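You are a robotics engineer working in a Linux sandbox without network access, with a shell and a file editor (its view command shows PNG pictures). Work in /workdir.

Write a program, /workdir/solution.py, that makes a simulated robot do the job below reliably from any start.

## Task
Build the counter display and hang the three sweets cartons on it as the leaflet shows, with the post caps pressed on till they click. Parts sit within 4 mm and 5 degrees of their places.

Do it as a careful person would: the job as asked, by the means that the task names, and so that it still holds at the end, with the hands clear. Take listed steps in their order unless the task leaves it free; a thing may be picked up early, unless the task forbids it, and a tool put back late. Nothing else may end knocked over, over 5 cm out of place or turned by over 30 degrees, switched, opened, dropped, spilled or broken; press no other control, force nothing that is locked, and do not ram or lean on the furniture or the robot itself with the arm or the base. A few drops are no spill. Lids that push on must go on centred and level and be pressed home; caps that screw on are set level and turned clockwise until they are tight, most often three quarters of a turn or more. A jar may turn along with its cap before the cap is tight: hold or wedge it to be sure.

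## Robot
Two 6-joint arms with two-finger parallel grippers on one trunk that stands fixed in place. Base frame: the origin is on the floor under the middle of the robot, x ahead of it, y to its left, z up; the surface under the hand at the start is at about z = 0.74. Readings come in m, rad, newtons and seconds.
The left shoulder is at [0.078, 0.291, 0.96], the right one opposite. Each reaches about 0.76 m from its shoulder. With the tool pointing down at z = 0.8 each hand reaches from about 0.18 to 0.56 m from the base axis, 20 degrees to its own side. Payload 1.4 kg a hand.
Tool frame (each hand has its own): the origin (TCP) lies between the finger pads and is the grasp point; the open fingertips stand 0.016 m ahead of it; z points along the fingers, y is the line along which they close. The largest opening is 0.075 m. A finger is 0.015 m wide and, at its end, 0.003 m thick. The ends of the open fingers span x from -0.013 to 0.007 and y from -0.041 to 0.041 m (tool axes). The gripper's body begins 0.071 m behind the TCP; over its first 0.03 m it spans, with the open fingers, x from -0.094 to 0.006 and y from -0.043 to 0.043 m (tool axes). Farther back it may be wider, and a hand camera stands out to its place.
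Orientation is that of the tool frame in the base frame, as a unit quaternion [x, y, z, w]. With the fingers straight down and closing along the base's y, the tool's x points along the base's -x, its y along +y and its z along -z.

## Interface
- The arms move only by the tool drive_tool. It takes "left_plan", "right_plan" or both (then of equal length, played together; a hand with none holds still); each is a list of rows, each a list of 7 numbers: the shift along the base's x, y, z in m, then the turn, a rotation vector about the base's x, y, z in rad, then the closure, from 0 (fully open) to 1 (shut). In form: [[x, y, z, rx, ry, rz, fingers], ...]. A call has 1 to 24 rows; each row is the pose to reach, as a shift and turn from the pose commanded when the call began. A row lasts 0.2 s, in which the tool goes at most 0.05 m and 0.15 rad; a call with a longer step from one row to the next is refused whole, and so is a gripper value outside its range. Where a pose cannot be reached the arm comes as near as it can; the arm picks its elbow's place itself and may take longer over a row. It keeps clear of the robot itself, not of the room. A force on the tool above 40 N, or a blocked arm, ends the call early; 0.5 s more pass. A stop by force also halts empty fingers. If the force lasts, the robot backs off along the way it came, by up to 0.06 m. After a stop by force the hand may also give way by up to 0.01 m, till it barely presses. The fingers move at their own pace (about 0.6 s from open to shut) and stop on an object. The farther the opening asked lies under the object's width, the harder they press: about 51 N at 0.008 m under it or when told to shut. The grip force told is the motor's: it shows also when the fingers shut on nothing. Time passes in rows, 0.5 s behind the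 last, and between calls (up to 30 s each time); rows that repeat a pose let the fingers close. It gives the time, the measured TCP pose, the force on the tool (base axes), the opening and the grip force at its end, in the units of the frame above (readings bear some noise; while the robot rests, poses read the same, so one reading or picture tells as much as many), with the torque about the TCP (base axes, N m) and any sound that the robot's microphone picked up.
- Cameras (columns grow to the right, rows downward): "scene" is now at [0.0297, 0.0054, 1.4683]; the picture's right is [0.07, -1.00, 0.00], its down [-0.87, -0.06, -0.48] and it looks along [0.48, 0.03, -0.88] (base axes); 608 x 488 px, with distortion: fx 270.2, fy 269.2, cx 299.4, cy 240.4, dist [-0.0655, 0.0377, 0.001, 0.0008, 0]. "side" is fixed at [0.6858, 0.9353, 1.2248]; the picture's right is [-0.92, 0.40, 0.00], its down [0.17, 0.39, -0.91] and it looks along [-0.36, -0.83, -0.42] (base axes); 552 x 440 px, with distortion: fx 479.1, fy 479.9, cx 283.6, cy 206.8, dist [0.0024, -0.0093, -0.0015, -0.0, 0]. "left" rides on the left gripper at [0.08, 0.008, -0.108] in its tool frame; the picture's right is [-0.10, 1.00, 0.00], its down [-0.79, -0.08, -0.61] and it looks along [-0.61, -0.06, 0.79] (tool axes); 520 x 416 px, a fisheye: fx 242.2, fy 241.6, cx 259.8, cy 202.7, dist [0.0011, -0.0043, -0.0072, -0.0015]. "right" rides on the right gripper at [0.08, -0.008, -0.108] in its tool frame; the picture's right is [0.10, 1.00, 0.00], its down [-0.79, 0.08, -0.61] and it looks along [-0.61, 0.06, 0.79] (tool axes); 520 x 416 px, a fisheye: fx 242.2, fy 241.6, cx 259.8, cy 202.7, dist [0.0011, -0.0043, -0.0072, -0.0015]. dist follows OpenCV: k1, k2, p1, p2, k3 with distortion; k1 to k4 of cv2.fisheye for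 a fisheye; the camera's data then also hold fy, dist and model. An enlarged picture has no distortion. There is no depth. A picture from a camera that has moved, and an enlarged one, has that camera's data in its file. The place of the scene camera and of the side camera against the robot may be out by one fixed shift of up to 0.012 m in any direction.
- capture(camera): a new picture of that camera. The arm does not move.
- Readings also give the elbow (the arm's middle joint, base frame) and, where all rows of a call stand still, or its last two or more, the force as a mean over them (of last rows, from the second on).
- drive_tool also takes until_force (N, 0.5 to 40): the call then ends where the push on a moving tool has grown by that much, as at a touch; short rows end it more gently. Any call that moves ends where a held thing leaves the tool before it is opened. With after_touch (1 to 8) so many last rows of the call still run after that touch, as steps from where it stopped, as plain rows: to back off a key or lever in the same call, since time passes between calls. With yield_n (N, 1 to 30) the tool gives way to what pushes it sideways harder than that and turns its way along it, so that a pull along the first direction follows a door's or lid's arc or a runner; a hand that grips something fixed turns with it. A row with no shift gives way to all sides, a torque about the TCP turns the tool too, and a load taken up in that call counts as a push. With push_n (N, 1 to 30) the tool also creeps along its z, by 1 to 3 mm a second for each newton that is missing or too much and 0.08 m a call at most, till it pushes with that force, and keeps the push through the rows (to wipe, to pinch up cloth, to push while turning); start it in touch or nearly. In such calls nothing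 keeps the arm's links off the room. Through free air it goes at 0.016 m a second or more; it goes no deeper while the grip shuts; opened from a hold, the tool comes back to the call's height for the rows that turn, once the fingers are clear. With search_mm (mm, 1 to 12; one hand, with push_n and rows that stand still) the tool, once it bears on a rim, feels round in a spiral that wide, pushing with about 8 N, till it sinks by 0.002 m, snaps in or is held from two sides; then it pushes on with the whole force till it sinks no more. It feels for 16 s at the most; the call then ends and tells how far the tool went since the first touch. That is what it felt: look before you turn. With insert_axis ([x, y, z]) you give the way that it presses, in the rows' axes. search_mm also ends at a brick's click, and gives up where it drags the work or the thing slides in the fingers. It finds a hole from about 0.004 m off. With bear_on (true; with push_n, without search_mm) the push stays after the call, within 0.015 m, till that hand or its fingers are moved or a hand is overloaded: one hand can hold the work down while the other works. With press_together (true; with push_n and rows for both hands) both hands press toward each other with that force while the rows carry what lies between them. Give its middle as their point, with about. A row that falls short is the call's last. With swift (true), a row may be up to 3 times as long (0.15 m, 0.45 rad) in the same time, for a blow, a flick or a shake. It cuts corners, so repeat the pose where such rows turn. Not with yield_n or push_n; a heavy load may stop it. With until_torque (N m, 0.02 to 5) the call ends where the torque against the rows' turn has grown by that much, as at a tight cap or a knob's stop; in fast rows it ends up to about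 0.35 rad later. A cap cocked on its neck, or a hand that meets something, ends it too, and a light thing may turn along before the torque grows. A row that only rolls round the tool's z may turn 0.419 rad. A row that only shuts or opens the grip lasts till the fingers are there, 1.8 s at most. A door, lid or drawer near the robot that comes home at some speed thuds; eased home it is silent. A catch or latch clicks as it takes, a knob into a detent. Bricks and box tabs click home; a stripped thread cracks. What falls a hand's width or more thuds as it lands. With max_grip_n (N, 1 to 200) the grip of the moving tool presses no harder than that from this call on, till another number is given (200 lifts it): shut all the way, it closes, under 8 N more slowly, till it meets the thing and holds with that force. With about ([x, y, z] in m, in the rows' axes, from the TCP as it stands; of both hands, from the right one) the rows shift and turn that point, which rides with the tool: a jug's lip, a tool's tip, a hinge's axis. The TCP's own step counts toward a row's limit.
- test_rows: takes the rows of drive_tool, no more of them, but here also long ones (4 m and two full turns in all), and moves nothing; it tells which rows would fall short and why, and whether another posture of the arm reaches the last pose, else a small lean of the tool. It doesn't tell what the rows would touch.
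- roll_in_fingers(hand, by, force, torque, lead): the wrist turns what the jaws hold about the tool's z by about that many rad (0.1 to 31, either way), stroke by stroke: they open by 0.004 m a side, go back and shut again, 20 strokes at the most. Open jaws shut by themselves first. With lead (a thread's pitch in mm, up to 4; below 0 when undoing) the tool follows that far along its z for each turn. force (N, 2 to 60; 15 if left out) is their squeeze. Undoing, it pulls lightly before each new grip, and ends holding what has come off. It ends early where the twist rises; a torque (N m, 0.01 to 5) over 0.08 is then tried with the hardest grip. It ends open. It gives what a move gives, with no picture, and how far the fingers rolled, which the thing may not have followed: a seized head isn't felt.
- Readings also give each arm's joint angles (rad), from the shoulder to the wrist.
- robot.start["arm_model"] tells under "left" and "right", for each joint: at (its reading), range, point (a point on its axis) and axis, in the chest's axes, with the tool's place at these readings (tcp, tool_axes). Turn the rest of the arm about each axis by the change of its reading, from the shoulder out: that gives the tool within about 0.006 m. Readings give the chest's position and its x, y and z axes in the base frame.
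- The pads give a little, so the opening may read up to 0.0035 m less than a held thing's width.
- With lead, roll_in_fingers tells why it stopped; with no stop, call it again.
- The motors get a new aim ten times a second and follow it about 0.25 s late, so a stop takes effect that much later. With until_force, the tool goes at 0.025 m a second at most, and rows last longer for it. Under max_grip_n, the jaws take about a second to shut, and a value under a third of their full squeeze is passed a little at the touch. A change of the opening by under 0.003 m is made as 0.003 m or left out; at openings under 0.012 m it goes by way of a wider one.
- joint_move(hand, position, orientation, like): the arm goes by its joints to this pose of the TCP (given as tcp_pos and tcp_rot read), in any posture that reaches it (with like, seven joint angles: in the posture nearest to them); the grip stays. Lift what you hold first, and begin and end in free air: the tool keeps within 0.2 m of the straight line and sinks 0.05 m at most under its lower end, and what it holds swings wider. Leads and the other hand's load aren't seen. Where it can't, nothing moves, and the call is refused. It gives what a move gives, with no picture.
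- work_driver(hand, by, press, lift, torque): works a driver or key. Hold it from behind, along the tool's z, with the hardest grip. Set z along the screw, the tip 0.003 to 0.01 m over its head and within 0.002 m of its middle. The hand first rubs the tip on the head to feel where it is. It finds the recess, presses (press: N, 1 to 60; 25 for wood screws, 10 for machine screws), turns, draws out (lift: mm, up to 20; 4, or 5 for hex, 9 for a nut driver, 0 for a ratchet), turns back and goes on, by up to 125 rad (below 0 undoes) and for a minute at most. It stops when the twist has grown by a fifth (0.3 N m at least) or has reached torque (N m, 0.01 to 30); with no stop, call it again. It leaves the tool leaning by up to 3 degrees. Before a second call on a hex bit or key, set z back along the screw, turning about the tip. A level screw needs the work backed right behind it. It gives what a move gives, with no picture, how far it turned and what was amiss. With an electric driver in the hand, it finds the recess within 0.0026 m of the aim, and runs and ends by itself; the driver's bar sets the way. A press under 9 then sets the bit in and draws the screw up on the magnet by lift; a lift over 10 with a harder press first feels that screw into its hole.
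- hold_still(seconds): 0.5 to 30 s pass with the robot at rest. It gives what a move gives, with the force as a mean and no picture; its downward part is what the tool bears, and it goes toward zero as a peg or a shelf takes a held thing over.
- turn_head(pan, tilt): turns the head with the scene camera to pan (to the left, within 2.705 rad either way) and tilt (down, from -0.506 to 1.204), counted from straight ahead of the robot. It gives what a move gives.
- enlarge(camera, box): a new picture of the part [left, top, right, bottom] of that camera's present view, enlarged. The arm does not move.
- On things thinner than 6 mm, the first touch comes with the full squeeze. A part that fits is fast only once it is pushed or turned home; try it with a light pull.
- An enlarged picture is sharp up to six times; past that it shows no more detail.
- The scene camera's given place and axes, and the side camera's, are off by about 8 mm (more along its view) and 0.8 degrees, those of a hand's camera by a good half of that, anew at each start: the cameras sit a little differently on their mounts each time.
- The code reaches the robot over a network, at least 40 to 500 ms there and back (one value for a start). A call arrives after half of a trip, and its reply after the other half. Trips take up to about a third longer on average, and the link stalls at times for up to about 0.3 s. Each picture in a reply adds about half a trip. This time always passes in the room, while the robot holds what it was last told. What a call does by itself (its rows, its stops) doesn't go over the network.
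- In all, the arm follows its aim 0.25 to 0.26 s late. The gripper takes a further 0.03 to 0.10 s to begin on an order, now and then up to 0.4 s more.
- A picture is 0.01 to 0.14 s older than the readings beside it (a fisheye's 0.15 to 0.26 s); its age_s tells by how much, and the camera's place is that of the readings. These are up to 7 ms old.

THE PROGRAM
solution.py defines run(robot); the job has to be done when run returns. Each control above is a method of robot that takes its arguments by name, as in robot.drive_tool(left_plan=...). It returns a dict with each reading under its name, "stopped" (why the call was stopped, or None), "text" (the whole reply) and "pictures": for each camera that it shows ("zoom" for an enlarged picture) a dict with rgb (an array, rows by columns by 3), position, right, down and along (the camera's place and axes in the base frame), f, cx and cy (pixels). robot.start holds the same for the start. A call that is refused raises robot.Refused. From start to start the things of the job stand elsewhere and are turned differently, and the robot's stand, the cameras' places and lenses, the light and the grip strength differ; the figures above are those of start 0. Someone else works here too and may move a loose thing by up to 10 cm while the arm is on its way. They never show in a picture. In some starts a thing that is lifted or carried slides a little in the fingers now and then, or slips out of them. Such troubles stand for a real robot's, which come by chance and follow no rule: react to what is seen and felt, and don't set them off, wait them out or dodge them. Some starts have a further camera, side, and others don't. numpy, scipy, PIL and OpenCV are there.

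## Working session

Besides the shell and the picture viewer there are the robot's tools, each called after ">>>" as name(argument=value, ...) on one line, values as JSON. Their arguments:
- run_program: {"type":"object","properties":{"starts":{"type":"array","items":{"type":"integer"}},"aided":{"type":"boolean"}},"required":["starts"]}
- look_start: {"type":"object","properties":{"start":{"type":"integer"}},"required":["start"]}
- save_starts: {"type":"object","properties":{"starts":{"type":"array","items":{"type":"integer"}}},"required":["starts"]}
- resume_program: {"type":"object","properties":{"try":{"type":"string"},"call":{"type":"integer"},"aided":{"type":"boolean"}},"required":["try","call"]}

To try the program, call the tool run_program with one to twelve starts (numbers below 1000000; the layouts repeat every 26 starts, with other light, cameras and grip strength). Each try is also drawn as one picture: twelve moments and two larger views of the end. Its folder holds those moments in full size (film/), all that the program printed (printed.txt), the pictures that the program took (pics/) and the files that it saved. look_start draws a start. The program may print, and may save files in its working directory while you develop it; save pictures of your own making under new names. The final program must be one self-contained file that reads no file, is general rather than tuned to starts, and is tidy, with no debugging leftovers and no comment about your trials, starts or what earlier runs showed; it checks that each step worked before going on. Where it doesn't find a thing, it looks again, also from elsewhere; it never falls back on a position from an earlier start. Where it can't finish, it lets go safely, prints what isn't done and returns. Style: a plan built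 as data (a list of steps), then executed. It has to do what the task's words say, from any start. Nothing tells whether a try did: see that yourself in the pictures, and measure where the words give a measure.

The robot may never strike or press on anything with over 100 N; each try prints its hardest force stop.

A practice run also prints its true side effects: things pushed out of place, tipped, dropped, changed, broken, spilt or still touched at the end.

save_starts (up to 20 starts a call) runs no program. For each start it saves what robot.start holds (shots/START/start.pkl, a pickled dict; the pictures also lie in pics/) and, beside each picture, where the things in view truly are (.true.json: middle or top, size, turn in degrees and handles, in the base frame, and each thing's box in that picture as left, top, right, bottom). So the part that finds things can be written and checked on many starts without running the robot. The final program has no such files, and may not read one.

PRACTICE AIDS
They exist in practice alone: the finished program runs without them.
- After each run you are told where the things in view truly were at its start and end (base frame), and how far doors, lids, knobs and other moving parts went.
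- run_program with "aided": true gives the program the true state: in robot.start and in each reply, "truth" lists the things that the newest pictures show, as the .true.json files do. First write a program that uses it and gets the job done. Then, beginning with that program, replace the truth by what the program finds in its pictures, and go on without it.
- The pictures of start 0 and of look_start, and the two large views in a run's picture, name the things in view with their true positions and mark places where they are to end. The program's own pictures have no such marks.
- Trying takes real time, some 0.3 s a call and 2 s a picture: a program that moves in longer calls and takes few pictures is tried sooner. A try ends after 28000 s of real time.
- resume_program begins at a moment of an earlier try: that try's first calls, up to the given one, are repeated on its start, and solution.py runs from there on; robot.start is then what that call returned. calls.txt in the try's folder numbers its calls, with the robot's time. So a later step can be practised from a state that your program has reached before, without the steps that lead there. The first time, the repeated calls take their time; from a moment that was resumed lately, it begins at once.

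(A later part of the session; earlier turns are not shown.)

```bash
cd /workdir && sed -n 331,622p src/c_planning.py
```

```text
        for hand, arm in enumerate(self.arms):
            i = np.flatnonzero(grasps.hand == hand)
            q = arm.solve(way @ grasps.tool[i, None])
            slack = np.where(np.abs(np.diff(q, axis=1)).max((1, 2)) < 0.7, arm.slack(q).min(1), -1)
            i, q, slack = (a[slack > LEAST_SLACK] for a in (i, q, slack))
            if not len(i):
                continue
            planes = self.planes(hand, (part, *without))
            clear = arm.gap(q[:, 0], opening(grasps.width[i]), planes)
            i, q, slack, clear = (a[clear > 0] for a in (i, q, slack, clear))
            if not len(i):
                continue
            further = arm.gap(q.reshape(-1, 6), np.repeat(grasps.width[i], len(way)), planes).reshape(len(i), -1)
            clear = np.minimum(clear, further.min(1))
            i, slack, clear = (a[clear > 0] for a in (i, slack, clear))
            ease, back[i] = self.back_off(arm, part.shape, seat.pose, grasps[i], planes)
            cost[i] = ease + 0.05 / slack + 3 * MM / (clear + 1.5 * MM)
        return cost, back

    @staticmethod
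    def back_off(arm, shape, place, grasps, planes):
        """The best straight way for the open hand away from a part: its cost, and the shift in the tool's frame."""
        cost, back = np.full(len(grasps), np.inf), np.zeros((len(grasps), 3))
        own = planes_of([(shape, place)])
        for k, shift in enumerate(BACK_SHIFTS):
            i = np.flatnonzero(cost > 0.5 + 0.1 * k)
            if not len(i):
                break
            q = arm.solve(place @ grasps.tool[i, None] @ pose(np.array([0, 0.25, 0.5, 1])[:, None] * shift))
            slack = np.where(np.abs(np.diff(q, axis=1)).max((1, 2)) < 0.7, arm.slack(q).min(1), -1)
            i, q = i[slack > LEAST_SLACK], q[slack > LEAST_SLACK, 1:]
            if not len(i):
                continue
            clear = arm.gap(q.reshape(-1, 6), np.repeat(opening(grasps.width[i]), 3), np.concatenate([planes, own])).reshape(-1, 3)
            new = np.where((clear.min(1) > 0) & (clear[:, 2] > 4 * MM), 0.1 * k + 4 * MM / np.maximum(clear[:, 2], MM), np.inf)
            i, new = i[new < cost[i]], new[new < cost[i]]
            cost[i], back[i] = new, shift
        return cost, back

    def at_seats(self, part, seats, grasps, without):
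        """For each grasp the cost at the best of the seats, and that seat's index."""
        costs = np.array([self.reach(part, seat, grasps, without)[0] + seat.cost for seat in seats])
        return costs.min(0), costs.argmin(0)

    def pickups(self, part, without=()):
        """The grasps with which a part can be taken from where it is. Odd ones are sought where the usual ones are few."""
        def possible(grasps):
            cost = self.reach(part, replace(part.seat, pose=part.pose), grasps, without)[0]
            return grasps.plus(cost + self.whim * self.rng.random(len(cost)))

        found = possible(self.grasps[part.kind])
        if len(found) < 8 and part.seat.name == "table":
            grasps = random_grasps(part.kind, self.rng, 120000)
            grasps = grasps[np.isfinite(self.hopes(part.pose[None], grasps, 0.5)[0])]
            grasps = grasps[hand_gap(part.pose @ grasps.tool, opening(grasps.width), planes_of(self.furniture()[:2])) > 0]
            found = found.also(possible(fitting(part.kind, grasps[:3000])))
        return found

    def enders(self, part, goal, without=()):
        """The grasps with which a part can be brought into the goal seat."""
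        grasps = self.grasps[part.kind]
        return grasps.plus(self.at_seats(part, variants(part.kind, goal), grasps, without)[0])

    def built(self, kinds=("post", "hook", *RACKS)):
        """The world as it will be when the parts of these kinds are in the display, with no loose things."""
        later = copy.copy(self)
        later.parts = [p for p in self.parts if p.kind not in (*kinds, *SET_DOWN)]
        later.parts += [Part(kind, kind, seat.pose, seat) for kind in kinds for seat in SEAT_LIST if seat.name.startswith(TAKES[kind][-1])]
        return later

    def hardship(self, part):
        """How hard a part is to pick up: the mean cost of the few best grasps."""
        return np.sort(np.r_[self.pickups(part).cost, [9] * 6])[:6].mean()

    def asides(self, part, goal):
        """Legs that bring a loose part to where it is out of the way and can still be had once the display stands."""
        later, seats = self.built(), self.spare_seats(part)
        lanes = [(LANE, at(y=y)) for y in (-80, 80)] + [(LANE, p.pose) for p in self.parts if p.seat and p.seat.name.startswith("rail")]
        room = np.array([gap(part.shape, np.array([s.pose for s in seats]), planes_of([lane])) for lane in lanes])
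        seats = [replace(s, cost=s.cost + 2 * c) for s, c in zip(seats, (1 - room / FAR).clip(0, 1.5).sum(0))]
        legs = self.set_downs(part, self.pickups(part).best(60), later.enders(part, goal).best(80), (), seats, later)
        return sorted(legs, key=lambda leg: leg.cost)

    def riddance(self, part, grasp):
        """The nearest way to be rid of a held part: into a spare seat, or else onto the mat as it is turned now."""
        as_held = dropped(part.shape, np.array([[-0.12, 0]]), part.pose[:3, :3])
        as_held[:, :2, 3] -= (-0.12, 0)
        for seats in (self.spare_seats(part), self.free_spots(part, as_held)):
            hope = self.hopes(np.array([s.pose for s in seats]).reshape(-1, 4, 4), grasp[None])[:, 0] + [s.cost for s in seats]
            for k in np.argsort(hope)[:min(np.isfinite(hope).sum(), 60)]:
                if np.isfinite(self.reach(part, seats[k], grasp[None])[0][0]):
                    return Leg(0, grasp, seats[k])

    def route(self, part, starts, goal, without=()):
        """The first leg of the cheapest way to bring a part, held with one of the starts, into the goal seat."""
        if not len(starts):
            return None
        seats = variants(part.kind, goal)
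        cost, which = self.at_seats(part, seats, starts, without)
        cost[(starts.skew > 16 * DEG) & bool(goal.mates)] = np.inf
        i = (starts.cost + cost).argmin()
        best = Leg(starts.cost[i] + cost[i], starts[i], seats[which[i]], final=True)
        if best.cost > starts.cost.min() + REGRASP + 1:
            ends = self.enders(part, goal, without)
            best = min([best, *self.regrasps(part, starts, ends, without)], key=lambda leg: leg.cost)
            if len(ends) and not np.isfinite(best.cost):
                best = min([best, *self.regrasps(part, starts, self.detours(part, ends, without), without)],
                           key=lambda leg: leg.cost)
        return best if np.isfinite(best.cost) else None

    def regrasps(self, part, starts, ends, without):
        """Legs after which the part can be had with one of the ends."""
        if not len(ends):
            return []
        starts, ends = starts.best(60), ends.best(80)
        legs = self.set_downs(part, starts, ends, without, self.spare_seats(part))
        if not legs or part.kind not in SET_DOWN:
            legs += self.handovers(part, starts, ends, without)
        return legs

    def detours(self, part, ends, without):
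        """Grasps from which one more regrasp leads to one of the ends."""
        grasps, seats = self.grasps[part.kind], self.spare_seats(part)
        hope = self.hopes(np.array([s.pose for s in seats]).reshape(-1, 4, 4), ends).min(1)
        seats = [seats[i] for i in np.argsort(hope)[:40]]
        seats = [replace(s, cost=s.cost + (ends.cost + self.reach(part, s, ends, without)[0]).min()) for s in seats]
        seats = [s for s in seats if np.isfinite(s.cost)][:12]
        cost = self.at_seats(part, seats, grasps, without)[0] if seats else np.full(len(grasps), np.inf)
        for end in (ends[i] for i in np.argsort(ends.cost)[:6]):
            apart = (grasps.hand != end.hand) & self.apart(end, grasps)
            cost = np.minimum(cost, np.where(apart, end.cost + 3, np.inf))
        return grasps.plus(cost + REGRASP)

    def spare_seats(self, part):
        """Free places where the part can be put down for a while."""
        if part.kind not in SET_DOWN:
            return [v for s in self.free_seats(part) if not s.name.startswith("grooves") for v in variants(part.kind, s)[:2]]
        return self.free_spots(part, np.array(SET_DOWN[part.kind]))

    def free_seats(self, part):
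        """The seats for parts of this kind that are complete and hold no other part."""
        return [s for s in SEAT_LIST if s.name.startswith(TAKES[part.kind]) and self.in_seat(s.name) in (None, part)
                and len(self.mates(s)) == len(s.mates)]

    def free_spots(self, part, faces, n=2500):
        """Clear places on the mat for the part, lying as one of the faces say; the first is preferred."""
        rng = self.rng
        face = rng.integers(len(faces), size=n) * (rng.random(n) < 0.6)
        spots = rng.uniform([MAT_X[0] + 40, MAT_Y[0] + 30, 0], [MAT_X[1] - 40, MAT_Y[1] - 30, 0], (n, 3)) * MM
        T = pose(spots, rot(Z, rng.uniform(0, 2 * np.pi, n))) @ faces[face]
        planes = planes_of(self.bodies([part]))
        beside = planes[(planes @ np.array([0, 0, -0.02, 1])).max(1) > 0.021]
        free = gap(part.shape, T, beside) > 0.018
        return [resting(t, 0.5 * (f > 0)) for t, f in zip(T[free], face[free])]

    def hopes(self, places, grasps, caution=1.0):
        """A quick lower bound of the cost of each grasp at each of the part's poses."""
        cost = np.full((len(places), len(grasps)), np.inf)
        for hand, arm in enumerate(self.arms):
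            T = places[:, None] @ grasps.tool[grasps.hand == hand]
            slack = arm.slack(arm.solve(T))
            above = (T[..., 2, :3] @ PALM.corners.T).min(-1) + T[..., 2, 3] > 0.005
            cost[:, grasps.hand == hand] = np.where(above & (slack > 2 * caution * LEAST_SLACK), 0.1 / np.maximum(slack, 0.01), np.inf)
        return cost + grasps.cost

    def set_downs(self, part, starts, ends, without, seats, later=None):
        places = np.array([s.pose for s in seats]).reshape(-1, 4, 4)
        hope = sum(self.hopes(places, grasps).min(1, initial=np.inf) for grasps in (starts, ends)) + [s.cost for s in seats]
        legs = []
        for k in np.argsort(hope)[:min(np.isfinite(hope).sum(), 80)]:
            before = starts.cost + self.reach(part, seats[k], starts, without)[0]
            if np.isfinite(before.min()):
                after = (ends.cost + (later or self).reach(part, seats[k], ends, without)[0]).min()
                if np.isfinite(after):
                    legs.append(Leg(before.min() + after + seats[k].cost + REGRASP, starts[before.argmin()], seats[k]))
            if len(legs) == 8:
                break
        return legs

    @staticmethod
    def apart(one, others):
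        """Which of the other grasps leave the two hands clear of each other."""
        planes = planes_of(hand_bodies(one.tool, opening(one.width)))
        return hand_gap(others.tool, opening(others.width), planes) > 0.008

    def handovers(self, part, starts, ends, without):
        rng, n = self.rng, 1500
        middles = apply(inv(self.kit), rng.uniform([0.25, -0.15, 0.93], [0.42, 0.2, 1.12], (n, 3)))
        places = pose(middles, Rotation.random(n, rng).as_matrix()) @ pose(-part.shape.centre)
        places = places[gap(part.shape, places, planes_of(self.bodies([part, *without]))) >= 0.03]
        give, take = self.hopes(places, starts), self.hopes(places, ends)
        options = []
        for a in range(len(starts)):
            b = np.flatnonzero(ends.hand != starts.hand[a])
            b = b[self.apart(starts[a], ends[b])]
            if len(b):
                hope = give[:, a] + take[:, b].min(1)
                options += [(hope[p], p, a, b[take[p, b].argmin()]) for p in np.argsort(hope)[:max(3, 40 // len(starts))]]
        legs = []
        for hope, p, a, b in sorted(o for o in options if np.isfinite(o[0]))[:40]:
            cost = hope + sum(self.meeting(part, places[p], *pair, without)[0] for pair in ((starts[a], ends[b]), (ends[b], starts[a])))
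            if np.isfinite(cost):
                legs.append(Leg(cost + REGRASP, starts[a], Seat("air", places[p], ()), ends[b]))
            if len(legs) == 4:
                break
        return legs

    def meeting(self, part, place, mine, other, without=()):
        """Cost and back-off shift for one hand of a handover while the other holds the part at place."""
        arm, second = self.arms[mine.hand], self.arms[other.hand]
        planes = planes_of(self.bodies([part, *without]) + second.bodies(second.solve(place @ other.tool), opening(other.width)))
        clear = arm.gap(arm.solve(place @ mine.tool)[None], opening(mine.width), planes)[0]
        cost, back = self.back_off(arm, part.shape, place, mine[None], planes)
        return cost[0] + (0.008 / clear if clear > 0.006 else np.inf), back[0]


# ---------------------------------------------------------------- finding ways

class Wayfinder:
    """Finds postures between which an arm can move straight, by growing a tree of ways from either end."""

    def __init__(self, arm, rng, ends, clearance):
        self.arm, self.rng, self.ends, self.clearance = arm, rng, np.array(ends), clearance
        self.end_gaps = clearance(self.ends)
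        self.slack = min(arm.slack(self.ends).min() - 0.01, 0.1)
        self.room = FAR / 2

    def advance(self, a, b, partly=False):
        """The share of each straight way from a to b that is free, or 0 unless partly. Near the ends, less room will do."""
        count = (norm((b - a) * LEVER, axis=1) / 0.012).astype(int) + 1
        owner = np.repeat(np.arange(len(b)), count)
        steps = np.arange(len(owner)) - np.repeat(np.cumsum(count) - count, count)
        q = b[owner] - (1 - (steps + 1) / count[owner])[:, None] * (b - a)[owner]
        needed = (self.end_gaps - 0.002 + 0.06 * norm((q[:, None] - self.ends) * LEVER, axis=2)).min(1).clip(None, self.room)
        free = count.copy()
        for batch in (steps % 9 == 5, (steps % 3 == 2) & (steps % 9 != 5), steps % 3 != 2):
            k = np.flatnonzero(batch & (steps < free[owner]))
            k = k[self.clearance(q[k]) < needed[k]]
            np.minimum.at(free, owner[k], steps[k] * partly)
        return free / count

    def aims(self, tree, n=14):
        """Random postures: some a little back, up or aside from the tree's tips, some round the straight way."""
        rng, tips = self.rng, np.array([tree[k][-1] for k in self.rng.integers(len(tree), size=n)])
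        T, moves = self.arm.frames(tips)[-1], rng.normal(size=(n, 6)) * sigmas(50, 10) * rng.random((n, 1))
        moves[:, :3] += rng.uniform(-0.08, 0.16, (n, 1)).clip(0) * T[:, 2, :3] - rng.uniform(-0.08, 0.16, (n, 1)).clip(0) * Z
        wide = self.ends[0] + rng.uniform(-0.2, 1.2, (n, 1)) * np.diff(self.ends, axis=0) + rng.normal(size=(n, 6)) * rng.uniform(0.05, 0.7, (n, 1))
        aims = np.vstack([self.arm.solve(T @ twist(moves)), wide])
        return aims[self.arm.slack(aims) > self.slack]

    def grow(self, tree, aims, most):
        """Lengthens the ways of a tree toward the aims. Gives those that got there, by the aim's index."""
        tips = np.array([way[-1] for way in tree])
        distance = norm((aims[:, None] - tips) * LEVER, axis=2)
        nearest, far = distance.argmin(1), distance.min(1) + 1e-9
        a, limit = tips[nearest], np.minimum(1, most / far)
        share = limit * self.advance(a, a + limit[:, None] * (aims - a), partly=True)
        ways = [tree[k] + [q] for k, q in zip(nearest, a + share[:, None] * (aims - a))]
        tree += [way for way, gained in zip(ways, share * far) if gained > 0.012]
        return {k: ways[k] for k in np.flatnonzero(share == 1)}

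    def shortened(self, way):
        """The way with its corners cut, and in the opposite direction."""
        points = np.vstack([np.linspace(a, b, int(norm((b - a) * LEVER) / 0.06) + 2)[1:] for a, b in zip(way, way[1:])])
        short = [way[0]]
        while len(points):
            farthest_first = np.array_split(np.arange(len(points))[::-1], len(points) // 5 + 1)
            k = next((k for some in farthest_first for k in some[self.advance(short[-1], points[some]) == 1]), 0)
            short, points = short + [points[k]], points[k + 1:]
        return short[::-1]

    def find(self):
        trees = [[self.ends[0]]], [[self.ends[1]]]
        for k, room in enumerate(np.linspace(0.027, 0.004, 40)):
            self.room = min(room, FAR / 2)
            if self.advance(self.ends[0], self.ends[1:])[0] == 1:
                return self.ends
            tree, other = trees[k % 2], trees[1 - k % 2]
            old = len(tree)
            self.grow(tree, self.aims(tree), 0.25)
            fresh = tree[old:] or tree[:1]
            ways = [fresh[i] + way[-2::-1] for i, way in self.grow(other, np.array([way[-1] for way in fresh]), np.inf).items()]
            if ways:
                way = min(ways, key=lambda way: norm(np.diff(way, axis=0) * LEVER, axis=1).sum())
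                return self.shortened(self.shortened(way[::-1] if k % 2 else way))
        return None


REGRASP = 3.0
LEVER = np.array([0.5, 0.5, 0.4, 0.3, 0.25, 0.15])
LEAST_SLACK = 0.03
BACK_SHIFTS = [rot(Y, a * DEG) @ (-Z * d * MM) for a, d in ((0, 45), (35, 45), (-35, 45), (0, 75), (70, 45), (0, 30), (-70, 45))]
```

```bash
cd /workdir && cat src/d_vision.py src/e_finding.py
```

```text
from c_planning import *  # DEV


# ---------------------------------------------------------------- pictures and edge fitting

class Picture:
    def __init__(self, data):
        self.rgb = data["rgb"]
        self.size = np.array(self.rgb.shape[1::-1])
        self.focal = np.array([data["f"], data.get("fy", data["f"])])
        self.middle = np.array([data["cx"], data["cy"]]) - 0.5
        self.model, self.dist = data.get("model"), np.array(data.get("dist", [0.0] * 5))
        axes = np.array([data["right"], data["down"], data["along"]]).T
        self.told = pose(data["position"], Rotation.from_matrix(axes).as_matrix())
        self.smooth = cv2.GaussianBlur(np.sqrt(self.rgb.astype(np.float32) + 4), (0, 0), 0.7)

    def project(self, P):
        """Pixels of points in the camera's frame."""
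        k = self.dist
        if self.model == "fisheye":
            r = np.hypot(P[..., 0], P[..., 1]) + 1e-12
            t = np.minimum(np.arctan2(r, P[..., 2]), 1.3)
            xy = P[..., :2] * (t * np.polyval([*k[::-1], 1], t * t) / r)[..., None]
        else:
            xy = P[..., :2] / np.maximum(P[..., 2:], 1e-3)
            x, y = xy[..., 0], xy[..., 1]
            r2 = np.minimum(x * x + y * y, 3)
            xy = xy * np.polyval([k[4], k[1], k[0], 1], r2)[..., None] + np.stack(
                [2 * k[2] * x * y + k[3] * (r2 + 2 * x * x), k[2] * (r2 + 2 * y * y) + 2 * k[3] * x * y], -1)
        return xy * self.focal + self.middle

    def rays(self, uv):
        K = np.array([[self.focal[0], 0, self.middle[0]], [0, self.focal[1], self.middle[1]], [0, 0, 1]])
        undistort = cv2.fisheye.undistortPoints if self.model == "fisheye" else cv2.undistortPoints
        xy = undistort(np.asarray(uv, float).reshape(-1, 1, 2), K, self.dist).reshape(-1, 2)
        return unit(np.c_[xy, np.ones(len(xy))])

    def shows(self, P, border=3):
        uv = self.project(P)
        inside = (P[..., 2] > 0.02) & (uv > border).all(-1) & (uv < self.size - 1 - border).all(-1)
        return inside & (norm(uv - self.middle, axis=-1) < 0.47 * self.size[0] - border) if self.model == "fisheye" else inside


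def edge_pieces(pic, camera, shapes, poses, chunk=14, most=10):
    """Short visible pieces of the shapes' edges: the shape's index, the middle and half the piece in its frame."""
    owner = np.concatenate([np.full(len(s.edges), k) for k, s in enumerate(shapes)])
    edges, radii = np.concatenate([s.edges for s in shapes]), np.concatenate([s.radii for s in shapes])
    seen, n = apply((inv(camera) @ poses)[owner], edges), 24
    P = seen[:, :1] + ((np.arange(n) + 0.5) / n)[:, None] * (seen[:, 1:] - seen[:, :1])
    inside = pic.shows(P, -20)
    length = (norm(np.gradient(pic.project(P), axis=1), axis=-1) * inside).sum(1)
    count = np.where(length < 4, 0, np.clip(length // chunk, 1, most)).astype(int)
    first, last = inside.argmax(1) / n, 1 - inside[:, ::-1].argmax(1) / n
    e = np.repeat(np.arange(len(edges)), count)
    share = ((last - first)[e] / count[e])[:, None]
    index = (np.arange(len(e)) - np.repeat(np.cumsum(count) - count, count))[:, None]
    along = edges[e, 1] - edges[e, 0]
    middle, half = edges[e, 0] + (first[e, None] + (index + 0.5) * share) * along, 0.4 * share * along
    middle += radii[e, None] * unit(np.cross(along, middle - (inv(poses) @ camera)[owner[e], :3, 3]))
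    P = apply(poses[owner[e]], np.stack([middle - half, middle, middle + half], 1))
    ok = pic.shows(apply(inv(camera), P)).all(1)
    ok[ok] = ~hidden(P[ok].reshape(-1, 3), camera[:3, 3], planes_of(zip(shapes, poses))).reshape(-1, 3).any(1)
    return owner[e][ok], middle[ok], half[ok]


def edge_hits(pic, uv, along, reach):
    """The five clearest steps of colour across each edge piece: their offsets in pixels and their strengths."""
    across = unit(along) @ [[0, 1], [-1, 0]]
    along = along * np.minimum(1, 12 / norm(along, axis=1, keepdims=True))
    offsets = np.arange(-(n := int(min(reach.max(), 70)) + 3), n + 1)
    grid = (uv[:, None, None] + offsets[:, None] * across[:, None, None]
            + np.linspace(-1, 1, 7)[:, None, None] * along[:, None, None]).astype(np.float32).reshape(-1, len(offsets), 2)
    colour = cv2.remap(pic.smooth, grid, None, cv2.INTER_LINEAR, borderMode=cv2.BORDER_REPLICATE).reshape(len(uv), 7, -1, 3)
    slope = colour[:, :, 2:] - colour[:, :, :-2]
    step, noise = norm(slope.mean(1), axis=-1), norm(slope.std(1), axis=-1)
    before, peak, after = step[:, :-2], step[:, 1:-1], step[:, 2:]
    offset = offsets[2:-2] + 0.5 * (after - before) / np.maximum(2 * peak - before - after, 1e-6)
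    strength = (peak - 0.8 * noise[:, 1:-1] - 0.05).clip(0)
    strength = np.where((peak > before) & (peak >= after) & (np.abs(offset) < reach[:, None]), strength / (strength + 0.35), 0)
    best = np.argsort(-strength * np.exp(-0.5 * (offset / reach[:, None]) ** 2), axis=1)[:, :5]
    return np.take_along_axis(offset, best, 1), np.take_along_axis(strength, best, 1)


def guesses(J, offset, strength, prior, sigma, order, width=200):
    """Beam search over which step belongs to which edge piece; gives the likeliest changes of the unknowns."""
    x, P, score = np.zeros((1, J.shape[1])), prior[None], np.zeros(1)
    for i in order:
        gain = P @ J[i]
        variance = gain @ J[i] + sigma[i] ** 2
        miss = offset[i] - (x @ J[i])[:, None]
        likely = np.log((strength[i] + 1e-9) * 14 / np.sqrt(variance)[:, None]) - 0.5 * miss**2 / variance[:, None]
        total = (score[:, None] + np.c_[likely, np.full(len(x), -1.0)]).ravel()
        keep = np.argsort(-total)[:width]
        keep = keep[total[keep] > total.max() - 15]
        h, c = np.divmod(keep, miss.shape[1] + 1)
        K = gain[h] / variance[h, None] * (c < miss.shape[1])[:, None]
        x = x[h] + K * miss[h, c.clip(0, miss.shape[1] - 1), None]
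        P, score = P[h] - K[:, :, None] * gain[h, None], total[keep]
    return x


def refine(J, offset, strength, weight, x0, x, sigma):
    """Robust least squares from many first guesses x at once: the best, its information, each piece's match."""
    for k in (3, 2, 1.4, 1, 1, 1):
        w = strength * np.exp(-0.5 * ((offset - (x @ J.T)[..., None]) / (k * sigma[:, None])) ** 2)
        total, match = w.sum(2), w.max(2)
        trust = total / (total + 0.08) * np.sqrt(match) / (k * sigma) ** 2
        H = weight + (J.T * trust[:, None]) @ J
        x = np.linalg.solve(H, ((trust * (w * offset).sum(2) / (total + 1e-12)) @ J - weight @ x0)[..., None])[..., 0]
    best = (np.log1p(8 * match).sum(1) - 0.5 * (((x + x0) @ weight) * (x + x0)).sum(1)).argmax()
    return x[best], H[best], match[best]


@dataclass
class Fit:
    x: np.ndarray
    information: np.ndarray
    owner: np.ndarray   # for each edge piece, the shape that it belongs to
    match: np.ndarray   # and how well the picture agrees with it

    def quality(self, k):
        match = self.match[self.owner == k]
        return match.sum() / (len(match) + 3)


def fit_edges(pics, shapes, place, prior, rounds=3, slack=0.0003):
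    """Finds the unknowns x for which the edges fit the pictures. place(x) gives the cameras' and the shapes' poses."""
    n, eps, rng = len(prior), 1e-5, np.random.default_rng(0)
    weight, spread = np.linalg.inv(prior), prior
    fit = Fit(np.zeros(n), weight, np.zeros(0), np.zeros(0))
    for k in range(rounds):
        cameras, poses = (np.array(a) for a in zip(*[place(fit.x + d) for d in eps * np.eye(n + 1, n, -1)]))
        data = []
        for c, pic in enumerate(pics):
            owner, middle, half = edge_pieces(pic, cameras[0, c], shapes, poses[0])
            if not len(owner):
                continue
            T = (inv(cameras[:, c, None]) @ poses)[:, owner]
            P = apply(T, middle[:, None])[:, :, 0]
            uv = pic.project(P)
            along = pic.project(apply(T[0], (middle + half)[:, None])[:, 0]) - uv[0]
            J = ((uv[1:] - uv[0]) * (unit(along) @ [[0, 1], [-1, 0]])).sum(2).T / eps
            sigma = np.hypot(0.5, slack * pic.focal[0] / norm(P[0], axis=1))
            reach = 3 * np.sqrt(((J @ spread) * J).sum(1) + sigma**2) + 1.5
            data.append((J, *edge_hits(pic, uv[0], along, reach), sigma, owner))
        if not data:
            break
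        J, offset, strength, sigma, owner = (np.concatenate(d) for d in zip(*data))
        starts = [np.zeros((1, n))]
        for _ in range(3 if k == 0 else 0):
            good = rng.permutation(np.flatnonzero(strength.max(1) > 0.3))
            rank = np.array([(owner[good[:i]] == owner[g]).sum() for i, g in enumerate(good)])
            starts.append(guesses(J, offset, strength, prior, 2 * sigma, good[np.argsort(rank, kind="stable")[:80]])[::12])
        change, information, match = refine(J, offset, strength, weight, fit.x, np.vstack(starts), sigma)
        fit = Fit(fit.x + change, information, owner, match)
        spread = 30 * np.linalg.inv(information) + prior * (0.02 if k == 0 else 0.002)
    return fit


# ---------------------------------------------------------------- calibration

class Calibration:
    """Learns from the hand camera how an arm's readings differ from its true pose.

    Unknowns: the shoulder's place (6), joint offsets (6), the camera's seat (6), the joints' sag per N m (6).
    """

    def __init__(self, arm, told_mount):
        self.arm, self.told_base, self.told_mount = arm, arm.base, told_mount
        self.x = np.r_[np.zeros(18), np.array([0, 0.03, 0.1, 0.25, 0.4, 0]) * DEG]
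        self.cov = np.diag(np.r_[sigmas(9, 0.8), 0.015, 0.015, 0.015, 0.04, 0.03, 0.04, sigmas(4, 0.4),
                                 np.array([0.001, 0.03, 0.08, 0.15, 0.2, 0.001]) * DEG] ** 2)
        self.learn(np.zeros(24))

    def learn(self, change):
        self.x = self.x + change
        self.arm.base = self.told_base @ twist(self.x[:6])
        self.arm.offset = self.bend(np.array([0, 0.6, 1.3, 0.8, np.pi / 2, 0]))

    @property
    def mount(self):
        return twist(self.x[12:18]) @ self.told_mount

    def bend(self, read):
        return self.x[6:12] + self.x[18:] * gravity_load(self.arm.side, read)

    def true_joints(self, read):
        return read + self.bend(read)

    def read_joints(self, q):
        return q - self.bend(q - self.arm.offset)

    def tool(self, read):
        return self.arm.frames(self.true_joints(read))[-1]

    def expect(self, read):
        """The camera's pose at these readings, how it changes with the unknowns, and the scatter beyond them."""
        x = self.x + 1e-5 * np.eye(31, 24, -1)
        q = read + 1e-5 * np.eye(31, 6, -25) + x[:, 6:12] + x[:, 18:] * gravity_load(self.arm.side, read)
        C = self.told_base @ twist(x[:, :6]) @ links(self.arm.side, q)[-1] @ twist(x[:, 12:18]) @ self.told_mount
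        J = untwist(inv(C[0]) @ C[1:]).T / 1e-5
        return C[0], J[:, :24], J[:, 24:] @ J[:, 24:].T * 0.0015**2 + np.diag(sigmas(0.4, 0.06) ** 2)

    def update(self, J, scatter, prior, found, cov):
        """Takes in a camera pose that was fitted under this prior."""
        information = (np.linalg.inv(cov) - np.linalg.inv(prior)) / 3
        pull = np.linalg.solve(cov, found) / 3
        soften = np.linalg.inv(np.eye(6) + information @ scatter)
        self.cov = np.linalg.inv(np.linalg.inv(self.cov) + J.T @ soften @ information @ J)
        self.learn(self.cov @ J.T @ soften @ pull)
from d_vision import *  # DEV


# ---------------------------------------------------------------- finding loose things

# How much a pixel has a colour, from its log ratios red/green and blue/green and its log brightness, all against the mat's.
COLOURS = {
    "red": lambda r, b, light: ramp(r, 0.65, 0.85) * ramp(b, -0.75, -0.55),
    "pink": lambda r, b, light: ramp(r, 0.22, 0.34) * ramp(r, 1.1, 0.85) * ramp(b, -0.08, 0.02),
    "yellow": lambda r, b, light: ramp(-b, 0.45, 0.6) * ramp(-b / r.clip(0.1), 2.05, 2.45),
    "blue": lambda r, b, light: ramp(b - r, 0.12, 0.22) * ramp(light, -1.1, -0.9),
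    "black": lambda r, b, light: ramp(light, -0.3, -0.7) * ramp(np.abs(r), 0.25, 0.15) * ramp(b, -0.3, -0.15),
    "metal": lambda r, b, light: ramp(light, 0.1, 0.3) * ramp(np.hypot(r, b), 0.25, 0.15),
    "white": lambda r, b, light: ramp(light, 0.05, 0.2) * ramp(np.hypot(r, b), 0.2, 0.1),
}


def find_foot(pic):
    """The kit's rough pose, from the one dark rectangle of the foot's size that has lighter mat all round."""
    x, y = np.meshgrid(np.arange(150, 850, 5), np.arange(-550, 550, 5), indexing="ij")
    uv = pic.project(apply(inv(pic.told), np.stack([x, y, np.full_like(x, MAT_Z + 5)], -1) * MM)).astype(np.float32)
    light = np.log(cv2.remap(pic.smooth, uv, None, cv2.INTER_LINEAR, borderMode=cv2.BORDER_REPLICATE)[..., 1])
    found = []
    for yaw in range(-20, 21, 4):
        u, v = rot(Z, -yaw * DEG)[:2, :2] @ np.mgrid[-150:151:5, -210:211:5].reshape(2, -1)
        beyond = np.maximum(np.abs(u) - 65, np.abs(v) - 150).reshape(61, 85)
        inner, outer = (-20 < beyond) & (beyond < 0), (0 < beyond) & (beyond < 20)
        contrast = cv2.filter2D(light, -1, outer / outer.sum() - inner / inner.sum())
        found.append((contrast.max(), x.flat[contrast.argmax()], y.flat[contrast.argmax()], yaw))
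    _, x, y, yaw = max(found)
    return at(x, y, MAT_Z) @ turn(Z, yaw)


class View:
    """A picture with its camera's true pose, the arms' bodies at that time, and its colours against the mat's."""

    def __init__(self, pic, camera, arms, mat):
        self.pic, self.camera, self.eye, self.arms = pic, camera, camera[:3, 3], arms
        level = np.log(cv2.GaussianBlur(pic.rgb.astype(np.float32), (0, 0), 0.9) * 100 / mat + 3) - np.log(103)
        self.colours = level[..., 0] - level[..., 1], level[..., 2] - level[..., 1], level[..., 1]

    def mask(self, colour):
        return COLOURS[colour](*self.colours).astype(np.float32)

    def ground(self, uv, z):
        rays = self.pic.rays(uv) @ self.camera[:3, :3].T
        return self.eye + rays * (z - self.eye[2]) / np.minimum(rays[:, 2:], -0.05)

    def covered(self, P, bodies):
        return hidden(P, self.eye, planes_of(bodies), -1.5 * MM) | hidden(P, self.eye, planes_of(self.arms), -8 * MM)

    def spots(self, part, bodies):
        """Middles of the patches of the part's colour that no known body explains and that are about its size."""
        mask = self.mask(part.colour)[::2, ::2] > 0.6
        uv = np.argwhere(mask)[:, ::-1] * 2
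        if not len(uv):
            return []
        P = self.ground(uv, 0.003)
        keep = (P[:, :2] > np.array([TABLE_X[0], TABLE_Y[0] - 60]) * MM).all(1) & (P[:, :2] < np.array([TABLE_X[1], TABLE_Y[1]]) * MM).all(1)
        keep &= self.pic.shows(apply(inv(self.camera), P))
        keep[keep] = ~self.covered(P[keep], bodies)
        mask[mask] = keep
        _, _, stats, middles = cv2.connectedComponentsWithStats(cv2.morphologyEx(mask.astype(np.uint8), cv2.MORPH_OPEN, np.ones((2, 2))))
        if len(middles) < 2:
            return []
        size = np.sort(np.ptp(part.shape.corners, axis=0))
        P = self.ground(2 * middles[1:], size[0] / 2)
        share = stats[1:, 4] * (2 * norm(P - self.eye, axis=1) / self.pic.focal[0]) ** 2 / (size[1] * size[2])
        return [(min(s, 1 / s), p) for s, p in zip(share, P) if 0.12 < s < 5]

    def patch(self, part, middle, radius, bodies, n=56):
        """A small straight view of a place: the projection into it, and how each pixel speaks for the part being there."""
        along = unit(middle - self.eye)
        right = unit(np.cross(self.camera[:3, 1], along))
        frame, distance = pose(self.eye, np.array([right, np.cross(along, right), along]).T), norm(middle - self.eye)
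        focal = n / 2 * distance / radius
        v, u = (np.mgrid[:n, :n].reshape(2, -1) - (n - 1) / 2) / focal
        P = apply(frame, np.c_[u, v, np.ones(n * n)] * distance)
        seen = apply(inv(self.camera), P)
        uv = self.pic.project(seen).astype(np.float32).reshape(n, n, 2)
        vote = 2 * cv2.remap(self.mask(part.colour), uv, None, cv2.INTER_LINEAR).ravel() - 1
        floor = self.ground(uv, 0.003)
        front = np.where(P[:, 2:] > floor[:, 2:], P, floor)
        valid = self.pic.shows(seen) & ~self.covered(front, bodies) & ~((vote > -0.4) & self.covered(floor, bodies))
        return np.array([[focal, 0, (n - 1) / 2], [0, focal, (n - 1) / 2], [0, 0, 1]]) @ inv(frame)[:3], (vote * valid).reshape(n, n)


def mat_colour(pic, camera, bodies):
    P = np.stack(np.meshgrid(np.linspace(*MAT_X, 14)[1:-1], np.linspace(*MAT_Y, 30)[1:-1], 1), -1).reshape(-1, 3) * MM
    P = P[pic.shows(apply(inv(camera), P)) & ~hidden(P, camera[:3, 3], planes_of(bodies))]
    u, v = pic.project(apply(inv(camera), P)).round().astype(int).T
    return np.median(pic.rgb[v, u], axis=0) if len(P) >= 15 else None


@functools.cache
def stable_turns(shape):
    """The turns that lay a shape on each face that it can rest on."""
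    hull, turns, done = ConvexHull(shape.corners), [], []
    middle = shape.points.mean(0)
    for plane in hull.equations:
        foot = middle - (plane @ np.append(middle, 1)) * plane[:3]
        if (hull.equations @ np.append(foot, 1)).max() < 1e-6 and all(plane[:3] @ d < 0.999 for d in done):
            done.append(plane[:3])
            turns.append(Rotation.align_vectors([-Z], [plane[:3]])[0].as_matrix())
    return np.array(turns)


def outline_votes(shape, T, patches):
    """For each pose, how much of the colour in the patches its outline takes in, less what it covers wrongly."""
    total = np.zeros(len(T))
    for projection, vote in patches:
        canvas, M = np.zeros(vote.shape, np.uint8), projection @ T
        hulls = [np.swapaxes(M[..., :3] @ hull.T + M[..., 3:], 1, 2) for hull in shape.hulls]
        hulls = [np.ascontiguousarray(16 * h[..., :2] / h[..., 2:], np.int32) for h in hulls]
        for i in range(len(T)):
            canvas[:] = 0
            for hull in hulls:
                cv2.fillConvexPoly(canvas, cv2.convexHull(hull[i]), 1, cv2.LINE_8, 4)
            total[i] += (vote * canvas).sum()
    return total / (1 + sum(vote.clip(0).sum() for _, vote in patches))


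def outline_poses(shape, middle, patches):
    """The resting poses whose outlines fit best, a few for each face, with their votes."""
    rng, found = np.random.default_rng(4), []
    for face in stable_turns(shape):
        x = np.r_[middle[:2], 0, 0, 0] + rng.normal(size=(120, 5)) * [0.3 * shape.radius, 0.3 * shape.radius, 10, 0, 0]
        for k, spread in enumerate((1, 0.7, 0.45, 0.3, 0.2, 0)):
            T = dropped(shape, x[:, :2], Rotation.from_rotvec(x[:, 3:] @ np.eye(2, 3)).as_matrix() @ rot(Z, x[:, 2]) @ face)
            votes = outline_votes(shape, T, patches) - 0.12 * norm(x[:, 3:], axis=1)
            order = np.argsort(-votes)
            if k == 2 and found and votes.max() < max(v for v, _ in found) - 0.25:
                break
            best = order[np.unique((x[order, 2] % (2 * np.pi) // (np.pi / 4)).astype(int), return_index=True)[1]]
            best = best[np.argsort(-votes[best])][:(8, 6, 4, 4, 4, 4)[k]]
            result = list(zip(votes[best], T[best]))
            noise = rng.normal(size=(60, 5)) * [0.15 * shape.radius, 0.15 * shape.radius, 0.3, 0.3, 0.3] * spread
            noise[::2, 3:] = 0
            x = np.vstack([x[best], np.resize(x[best], (60, 5)) + noise])
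        found += result
    return sorted(found, key=lambda f: -f[0])


def same_pose(part, A, B, shift, angle):
    """Whether two poses put the part, or the part turned so that it looks the same, in one place."""
    centre = pose(part.shape.centre)
    steps = np.array([step_between(A @ same @ centre, B @ centre) for same in SAME[part.kind]])
    return ((norm(steps[:, :3], axis=1) < shift) & (norm(steps[:, 3:], axis=1) < angle)).any()


def fit_part(part, T, views, bodies, spread):
    """Fits the part's edges, starting from pose T, with this spread in the kit's axes. Gives the pose and its match."""
    bodies = bodies + views[-1].arms
    shapes, poses = [part.shape] + [shape.bare() for shape, _ in bodies], [place for _, place in bodies]
    centre = pose(apply(T, part.shape.centre))

    def place(x):
        return [v.camera for v in views], np.array([centre @ twist(x) @ inv(centre) @ T] + poses)

    fit = fit_edges([v.pic for v in views], shapes, place, np.diag(spread**2), slack=0.0005)
    return place(fit.x)[1][0], fit.quality(0)


def laid_flat(shape, T):
    """The nearest pose in which the shape rests on a face, if there is one near."""
    downs = -stable_turns(shape)[:, 2] @ T[:3, :3].T
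    down = downs[downs[:, 2].argmin()]
    if down[2] < -np.cos(12 * DEG):
        return dropped(shape, apply(T, shape.centre)[None, :2], Rotation.align_vectors([-Z], [down])[0].as_matrix() @ T[:3, :3])[0]


def best_views(part, middle, views, bodies):
    """Up to three views from different places that show most of the part's colour at a spot, and their patches."""
    radius = 1.7 * part.shape.radius
    patches = [(v, v.patch(part, middle, radius, bodies)) for v in views if v.pic.shows(apply(inv(v.camera), middle[None]))[0]]
    patches.sort(key=lambda p: -p[1][1].clip(0).sum() * np.sqrt(p[0].pic.focal[0] / norm(p[0].eye - middle)))
    patches = [p for k, p in enumerate(patches) if all(norm(p[0].eye - q[0].eye) > 0.03 for q in patches[:k])][:3]
    return [v for v, _ in patches], [p for _, p in patches]


def confirm(part, T, views, bodies):
    """How well the pictures agree with the part being at about pose T, and its pose there."""
    views, patches = best_views(part, apply(T, part.shape.centre), views, bodies)
    if not views:
        return 0, None
    T, match = fit_part(part, T, views, bodies, sigmas(2.5, 2))
    DEBUG.append((outline_votes(part.shape, T[None], patches)[0], match, 0, 0, T, views))  # DEV
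    return match * (0.7 if part.colour == "metal" else outline_votes(part.shape, T[None], patches)[0]), T


def identify(part, middle, views, bodies):
    """How well the pictures agree with the part lying at a spot, and its pose there."""
    views, patches = best_views(part, middle, views, bodies)
    if not views:
        return 0, None
    options = []
    for vote, T in outline_poses(part.shape, middle, patches):
        if vote > 0.35 and len(options) < 8 and (not options or vote > options[0][0] - 0.12) and not any(
                same_pose(part, T, other, 0.01, 0.4) for _, other in options):
            options.append((vote, T))
    options = [T for _, T in options] + ([] if part.pose is None else [part.pose])
    found = [(0, None)]
    for start in options:
        for T, spread, odds in ((laid_flat(part.shape, start), sigmas((3, 3, 0.5), (0.7, 0.7, 6)), 1), (start, sigmas(2, 6), 0.9)):
            if T is not None:
                T, match = fit_part(part, T, views, bodies, spread)
                vote = outline_votes(part.shape, T[None], patches)[0]
                found.append((odds * vote * match, T))
                DEBUG.append((odds * vote, match, 0, 0, T, views))  # DEV
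    return max(found, key=lambda f: f[0])


DEBUG = []  # DEV


def search(part, views, bodies):
    """How well the pictures agree with the likeliest pose of a part that may lie anywhere, and that pose."""
    spots = sorted((s for v in views for s in v.spots(part, bodies)), key=lambda s: -s[0])
    spots = [p for k, (_, p) in enumerate(spots) if all(norm(p - q) > 0.6 * part.shape.radius for _, q in spots[:k])]
    best = (0, None)
    for middle in spots[:8]:
        best = max(best, identify(part, middle, views, bodies), key=lambda f: f[0])
        if best[0] > 0.3:
            break
    return best
```

```bash
cd /workdir && cat src/f_robot.py
```

```text
from e_finding import *  # DEV
from tracing import TRACE  # DEV


# ---------------------------------------------------------------- moving and looking

class Trouble(Exception):
    """A step did not go as planned; the job looks again and goes on from what it finds."""


def read_joints(reply, name):
    return np.array(reply[name + "_joint angles"])[[0, 1, 3, 4, 5, 6]]


class Hand:
    """One arm with its gripper and camera. Poses are true ones, in the kit frame."""

    def __init__(self, rig, index):
        self.rig, self.index, self.name = rig, index, HANDS[index]
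        self.arm = rig.world.arms[index]
        start = rig.robot.start
        told = self.arm.shoulder @ links(self.arm.side, read_joints(start, self.name))[-1]
        self.calibration = Calibration(self.arm, inv(told) @ Picture(start["pictures"][self.name]).told)
        self.local = np.eye(4)      # what the last picture showed beyond the calibration
        self.aim = self.read        # the readings that the arm would come to if nothing held it back
        self.closure = 0.0
        self.part = self.grasp = None

    def reading(self, what):
        return self.rig.reply[f"{self.name}_{what}"]

    @property
    def read(self):
        return read_joints(self.rig.reply, self.name)

    @property
    def joints(self):
        return self.calibration.true_joints(self.read)

    @property
    def tool(self):
        return self.local @ self.calibration.tool(self.read)

    @property
    def load(self):
        return self.part and (self.part.shape, inv(self.grasp.tool))

    def bodies(self):
        return self.arm.bodies(self.joints, self.reading("width"))

    def drive(self, postures, **options):
        """Goes through true postures, a row each; tells why it stopped, if it did."""
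        reads = np.array([self.aim] + [self.calibration.read_joints(q) for q in postures])
        told = links(self.arm.side, reads)[-1]
        for first in range(0, len(postures), 24):
            rows = step_between(told[first], told[first + 1:first + 25])
            plan = np.c_[rows, np.full(len(rows), self.closure)].tolist()
            stopped = self.rig.call("drive_tool", **{self.name + "_plan": plan}, **options)["stopped"]
            self.aim = self.read if stopped else reads[first + len(rows)]
            if stopped:
                break
        TRACE.drove(self, postures, options)  # DEV
        if self.part:
            self.part.pose = self.tool @ inv(self.grasp.tool)
        for hand in self.rig.hands:
            hand.feel()
        return stopped

    def feel(self):
        if self.part and self.reading("width") < self.grasp.width * 0.4:
            part, self.part, self.grasp = self.part, None, None
            part.lose()
            raise Trouble(f"the {part.name} slipped out of the {self.name} hand")

    def slide(self, *stops, step=0.012, **options):
        """Goes straight to each of the tool poses in turn."""
        stops = (self.local @ self.calibration.tool(self.aim), *stops)
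        poses = np.concatenate([[*straight(a, b, step, 0.08), b] for a, b in zip(stops, stops[1:])])
        return self.drive(self.arm.solve(inv(self.local) @ poses), **options)

    def off(self, T, points=np.zeros((1, 3))):
        """How far points that ride with the tool are, at the most, from where tool pose T would put them."""
        return norm(apply(self.tool, points) - apply(T, points), axis=1).max()

    def above(self, T):
        """How far the held part's corners are, at the most, above where tool pose T would put them."""
        return apply((self.tool - T) @ inv(self.grasp.tool), self.part.shape.corners)[:, 2].max()

    def settle(self, T, tolerance, points=np.zeros((1, 3))):
        """Takes up what the soft joints leave over, in free air."""
        for _ in range(3):
            if self.off(T, points) < tolerance:
                break
            self.aim = self.read
            self.slide(T)

    def press(self, T, force):
        """Stays at tool pose T and bears down with a force, by leading each soft joint as far as it will give."""
        q = self.arm.solve(inv(self.local) @ T)
        heights = self.arm.frames(q + 1e-5 * np.eye(7, 6, -1))[-1][:, 2, 3]
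        lead = -force * (heights[1:] - heights[0]) / 1e-5 / STIFFNESS
        return self.drive(np.linspace(self.calibration.true_joints(self.aim), q + lead, 4)[1:])

    def travel(self, q, width=None):
        """Goes to a posture round everything that is in the way; the fingers take the opening meanwhile."""
        other = self.rig.hands[1 - self.index]
        self.local, self.aim = np.eye(4), self.read
        planes = planes_of(self.rig.world.bodies([self.part]) + other.bodies())
        widest = max(self.reading("width"), width or 0)
        path = Wayfinder(self.arm, self.rig.world.rng, (self.joints, q), lambda q: self.arm.gap(q, widest, planes, self.load)).find()
        if path is None or self.arm.slack(q) < 0 or self.arm.gap(q[None], width or widest, planes, self.load)[0] < -2 * MM:
            raise Trouble(f"no free way for the {self.name} arm")
        if width is not None:
            self.closure = 1 - width / OPEN
        postures = []
        for a, b in zip(path, path[1:]):
            fine = self.arm.frames(np.linspace(a, b, 41))[-1]
            steps = step_between(fine[:-1], fine[1:])
            rate = max(norm(steps[:, :3], axis=1).max() / 0.045, norm(steps[:, 3:], axis=1).max() / 0.138, np.abs(b - a).max() / 10)
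            n = int(40 * rate) + 1
            postures += [a + (b - a) * t / n for t in (0.4, *(np.arange(n - 1) + 1.3), n - 0.15, n)]
        stopped = self.drive(postures)
        miss = norm(step_between(self.tool, self.arm.frames(q)[-1])[:3])
        if stopped or miss > 0.02:
            raise Trouble(f"the {self.name} arm did not get through: {stopped}")

    def travel_to(self, T, width=None):
        self.travel(self.arm.solve(T), width)

    def park(self):
        if not self.part and np.abs(self.joints - PARKED).max() > 0.15:
            self.travel(PARKED)

    def withdraw(self):
        """Parks an empty hand. If it has just lost a part or finds no free way, it first feels its way back and up."""
        if not self.part and self.closure == 1:
            self.feel_away()
            self.fingers(0.7)
        try:
            self.park()
        except Trouble:
            self.feel_away()
            self.park()

    def feel_away(self):
        self.aim = self.read
        self.slide(at(z=15) @ self.tool @ at(z=-35), until_force=8)

    def fingers(self, closure, **options):
        self.closure = closure
        self.rig.call("drive_tool", **{self.name + "_plan": [[0] * 6 + [closure]]}, **options)

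    def take(self, part, grasp):
        self.fingers(1, max_grip_n=float(grasp.force))
        width, least = self.reading("width"), grasp.width * (1 - grasp.skew) - 4 * MM
        if not max(least, 1.5 * MM) < width < grasp.width + 3 * MM:
            self.fingers(1 - opening(grasp.width) / OPEN)
            return False
        self.part, self.grasp = part, replace(grasp, cost=np.zeros(()), width=np.minimum(grasp.width, width + 2 * MM))
        part.seat = None
        return True

    def let_go(self):
        width, self.part, self.grasp = self.grasp.width, None, None
        self.fingers(1 - opening(width) / OPEN)


class Rig:
    """The robot with both hands and the head camera, and what is known of the things before it."""

    def __init__(self, robot):
        self.robot, self.reply, self.clicks = robot, robot.start, 0
        self.fold_arms()
        self.call("turn_head", pan=0, tilt=0.95)
        self.head_picture = self.capture("scene")
        kit = find_foot(self.head_picture)
        self.world = World(kit)
        self.world.parts = [Part(name, kind, SEATS[seat].pose, SEATS[seat], colour) for name, kind, colour, seat in PACKED]
        self.head = inv(kit) @ self.head_picture.told
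        self.fit_head([self.head_picture], np.r_[sigmas(8, 0.8)[:5], 2 * DEG])
        kit = self.head_picture.told @ inv(self.head)
        self.world.place(pose([*kit[:2, 3], MAT_Z * MM], rot(Z, np.arctan2(kit[1, 0], kit[0, 0]))))
        self.hands = [Hand(self, i) for i in (0, 1)]
        self.mat = {name: mat_colour(self.head_picture, self.head, self.world.standing()) for name in ("scene", *HANDS)}

    def call(self, control, **arguments):
        try:
            reply = getattr(self.robot, control)(**arguments)
        except self.robot.Refused as refusal:
            raise Trouble(f"{control} was refused: {refusal}")
        if "left_width" in reply:
            self.reply = reply
        self.clicks += any(sound in str(reply.get("heard")) for sound in ("snap", "click"))
        TRACE.call(self, control, arguments, reply)  # DEV
        return reply

    def fold_arms(self):
        """Swings both arms out to the sides, high over the table and out of the head's view."""
        plans = {}
        for name, side in zip(HANDS, (1, -1)):
            T = links(side, np.linspace(read_joints(self.reply, name), PARKED, 23))[-1]
            plans[name + "_plan"] = np.c_[step_between(T[0], T[1:]), np.zeros(22)].tolist()
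        self.call("drive_tool", **plans)

    def capture(self, camera):
        return Picture(self.call("capture", camera=camera)["pictures"][camera])

    def enlarge(self, camera, whole, points):
        """An enlarged picture round points, which are given in the camera's frame."""
        uv = whole.project(points).clip(0, whole.size)
        width = np.clip((np.ptp(uv, axis=0) * [1, 1.25]).max() * 1.15 + 10, whole.size[0] / 6, whole.size[0])
        half = np.array([0.5, 0.4]) * width
        middle = ((uv.min(0) + uv.max(0)) / 2).clip(half, whole.size - half)
        box = np.r_[middle - half, middle + half].astype(int).tolist()
        return Picture(self.call("enlarge", camera=camera, box=box)["pictures"]["zoom"])

    def arms(self):
        return [body for hand in self.hands for body in hand.bodies()]

    def fit_head(self, pics, doubt):
        shapes, poses = zip(*self.world.bodies(self.world.loose()))
        fit = fit_edges(pics, shapes, lambda x: ([twist(x) @ self.head] * len(pics), np.array(poses)), np.diag(doubt**2))
        if fit.match.mean() < 0.3:
            raise Trouble("the kit is not to be seen on the table")
        self.head = twist(fit.x) @ self.head

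    def tiles(self):
        """The whole work top in enlarged pictures from the head."""
        return [self.enlarge("scene", self.head_picture, apply(inv(self.head), np.array(rect(span(120, x), span(150, y), 20)) * MM))
                for x in (-120, 150) for y in (-430, -145, 145, 430)]

    def head_views(self, pics):
        return [View(pic, self.head, self.arms(), self.mat["scene"]) for pic in pics]

    def look(self, hand, doubts=(), spots=(), unsure=()):
        """Fits the hand's camera, and each part in doubts (part: covariance about its middle), to new pictures.

        spots are groups of points to enlarge, with the hand's camera and with the head's. Parts in unsure are left out.
        Gives how well each doubted part matches (nan if it is out of sight), and the views.
        """
        calibration, doubts, world = hand.calibration, dict(doubts), self.world
        whole = self.capture(hand.name)
        read = joints_for(hand.arm.side, inv(hand.arm.shoulder) @ whole.told @ inv(calibration.told_mount))
        camera, J, scatter = calibration.expect(read)
        if hand.part:
            hand.part.pose = camera @ inv(calibration.mount) @ inv(hand.grasp.tool)
        parts = list(doubts) + [p for p in world.parts if p not in doubts and p not in unsure and p.pose is not None]
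        own = hand.bodies()
        bodies = [(p.shape.bare() if p in world.loose() and p not in doubts else p.shape, p.pose) for p in parts]
        bodies += world.furniture() + self.hands[1 - hand.index].bodies() + own
        shapes, poses = [b[0] for b in bodies], np.array([b[1] for b in bodies])
        riding = [k for k, p in enumerate(parts) if p is hand.part] + list(range(len(bodies) - len(own), len(bodies)))
        centres = pose(np.array([p.shape.centre for p in doubts]).reshape(-1, 3))

        def enlarged(name, picture, eye):
            found = []
            for points in spots:
                seen = apply(inv(eye), points)
                shown = picture.shows(seen)
                if (shown & ~hidden(points, eye[:3, 3], planes_of(self.arms()))).mean() > 0.15:
                    found.append(self.enlarge(name, picture, seen[shown]))
            return found

        near, far = [whole] + enlarged(hand.name, whole, camera), enlarged("scene", self.head_picture, self.head)

        def place(x):
            moves = twist(x.reshape(-1, 6))
            T = poses.copy()
            T[:len(doubts)] = T[:len(doubts)] @ centres @ moves[2:] @ inv(centres)
            T[riding] = camera @ moves[0] @ inv(camera) @ T[riding]
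            return [camera @ moves[0]] * len(near) + [self.head @ moves[1]] * len(far), T

        prior = block_diag(2 * (J @ calibration.cov @ J.T + scatter), np.diag(sigmas(0.3, 0.02) ** 2), *doubts.values())
        fit = fit_edges(near + far, shapes, place, prior)
        cameras, found = place(fit.x)
        calibration.update(J, scatter, prior[:6, :6], fit.x[:6], np.linalg.inv(fit.information)[:6, :6])
        tool = cameras[0] @ inv(calibration.mount)
        hand.local = tool @ inv(calibration.tool(read))
        quality = {part: fit.quality(k) if (fit.owner == k).sum() >= 10 else np.nan for k, part in enumerate(doubts)}
        for k, part in enumerate(doubts):
            if quality[part] > SURE:
                part.pose = found[k]
                if part is hand.part:
                    hand.grasp = replace(hand.grasp, tool=inv(part.pose) @ tool)
        colour = mat_colour(whole, cameras[0], world.standing() + self.arms())
        self.mat[hand.name] = self.mat[hand.name] if colour is None else colour
        TRACE.look(self, hand, near + far, cameras, shapes, poses, found, fit, doubts, quality)  # DEV
        return quality, [View(pic, cameras[0], self.arms(), self.mat[hand.name]) for pic in near] + self.head_views(far)


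SURE = 0.3      # the share of a part's edges that must show for it to count as seen
PACKED = [("foot", "foot", "black", "mat"),
          *[("post", "post", "blue", f"holder {i}") for i in (0, 1)],
          ("plain pegboard", "plain", "blue", "rack plain"),
          ("notched pegboard", "notched", "white", "rack notched"),
          *[("hook", "hook", "metal", f"rail {i}") for i in (0, 1, 2)],
          ("sign", "sign", "red", "rack sign")]
```

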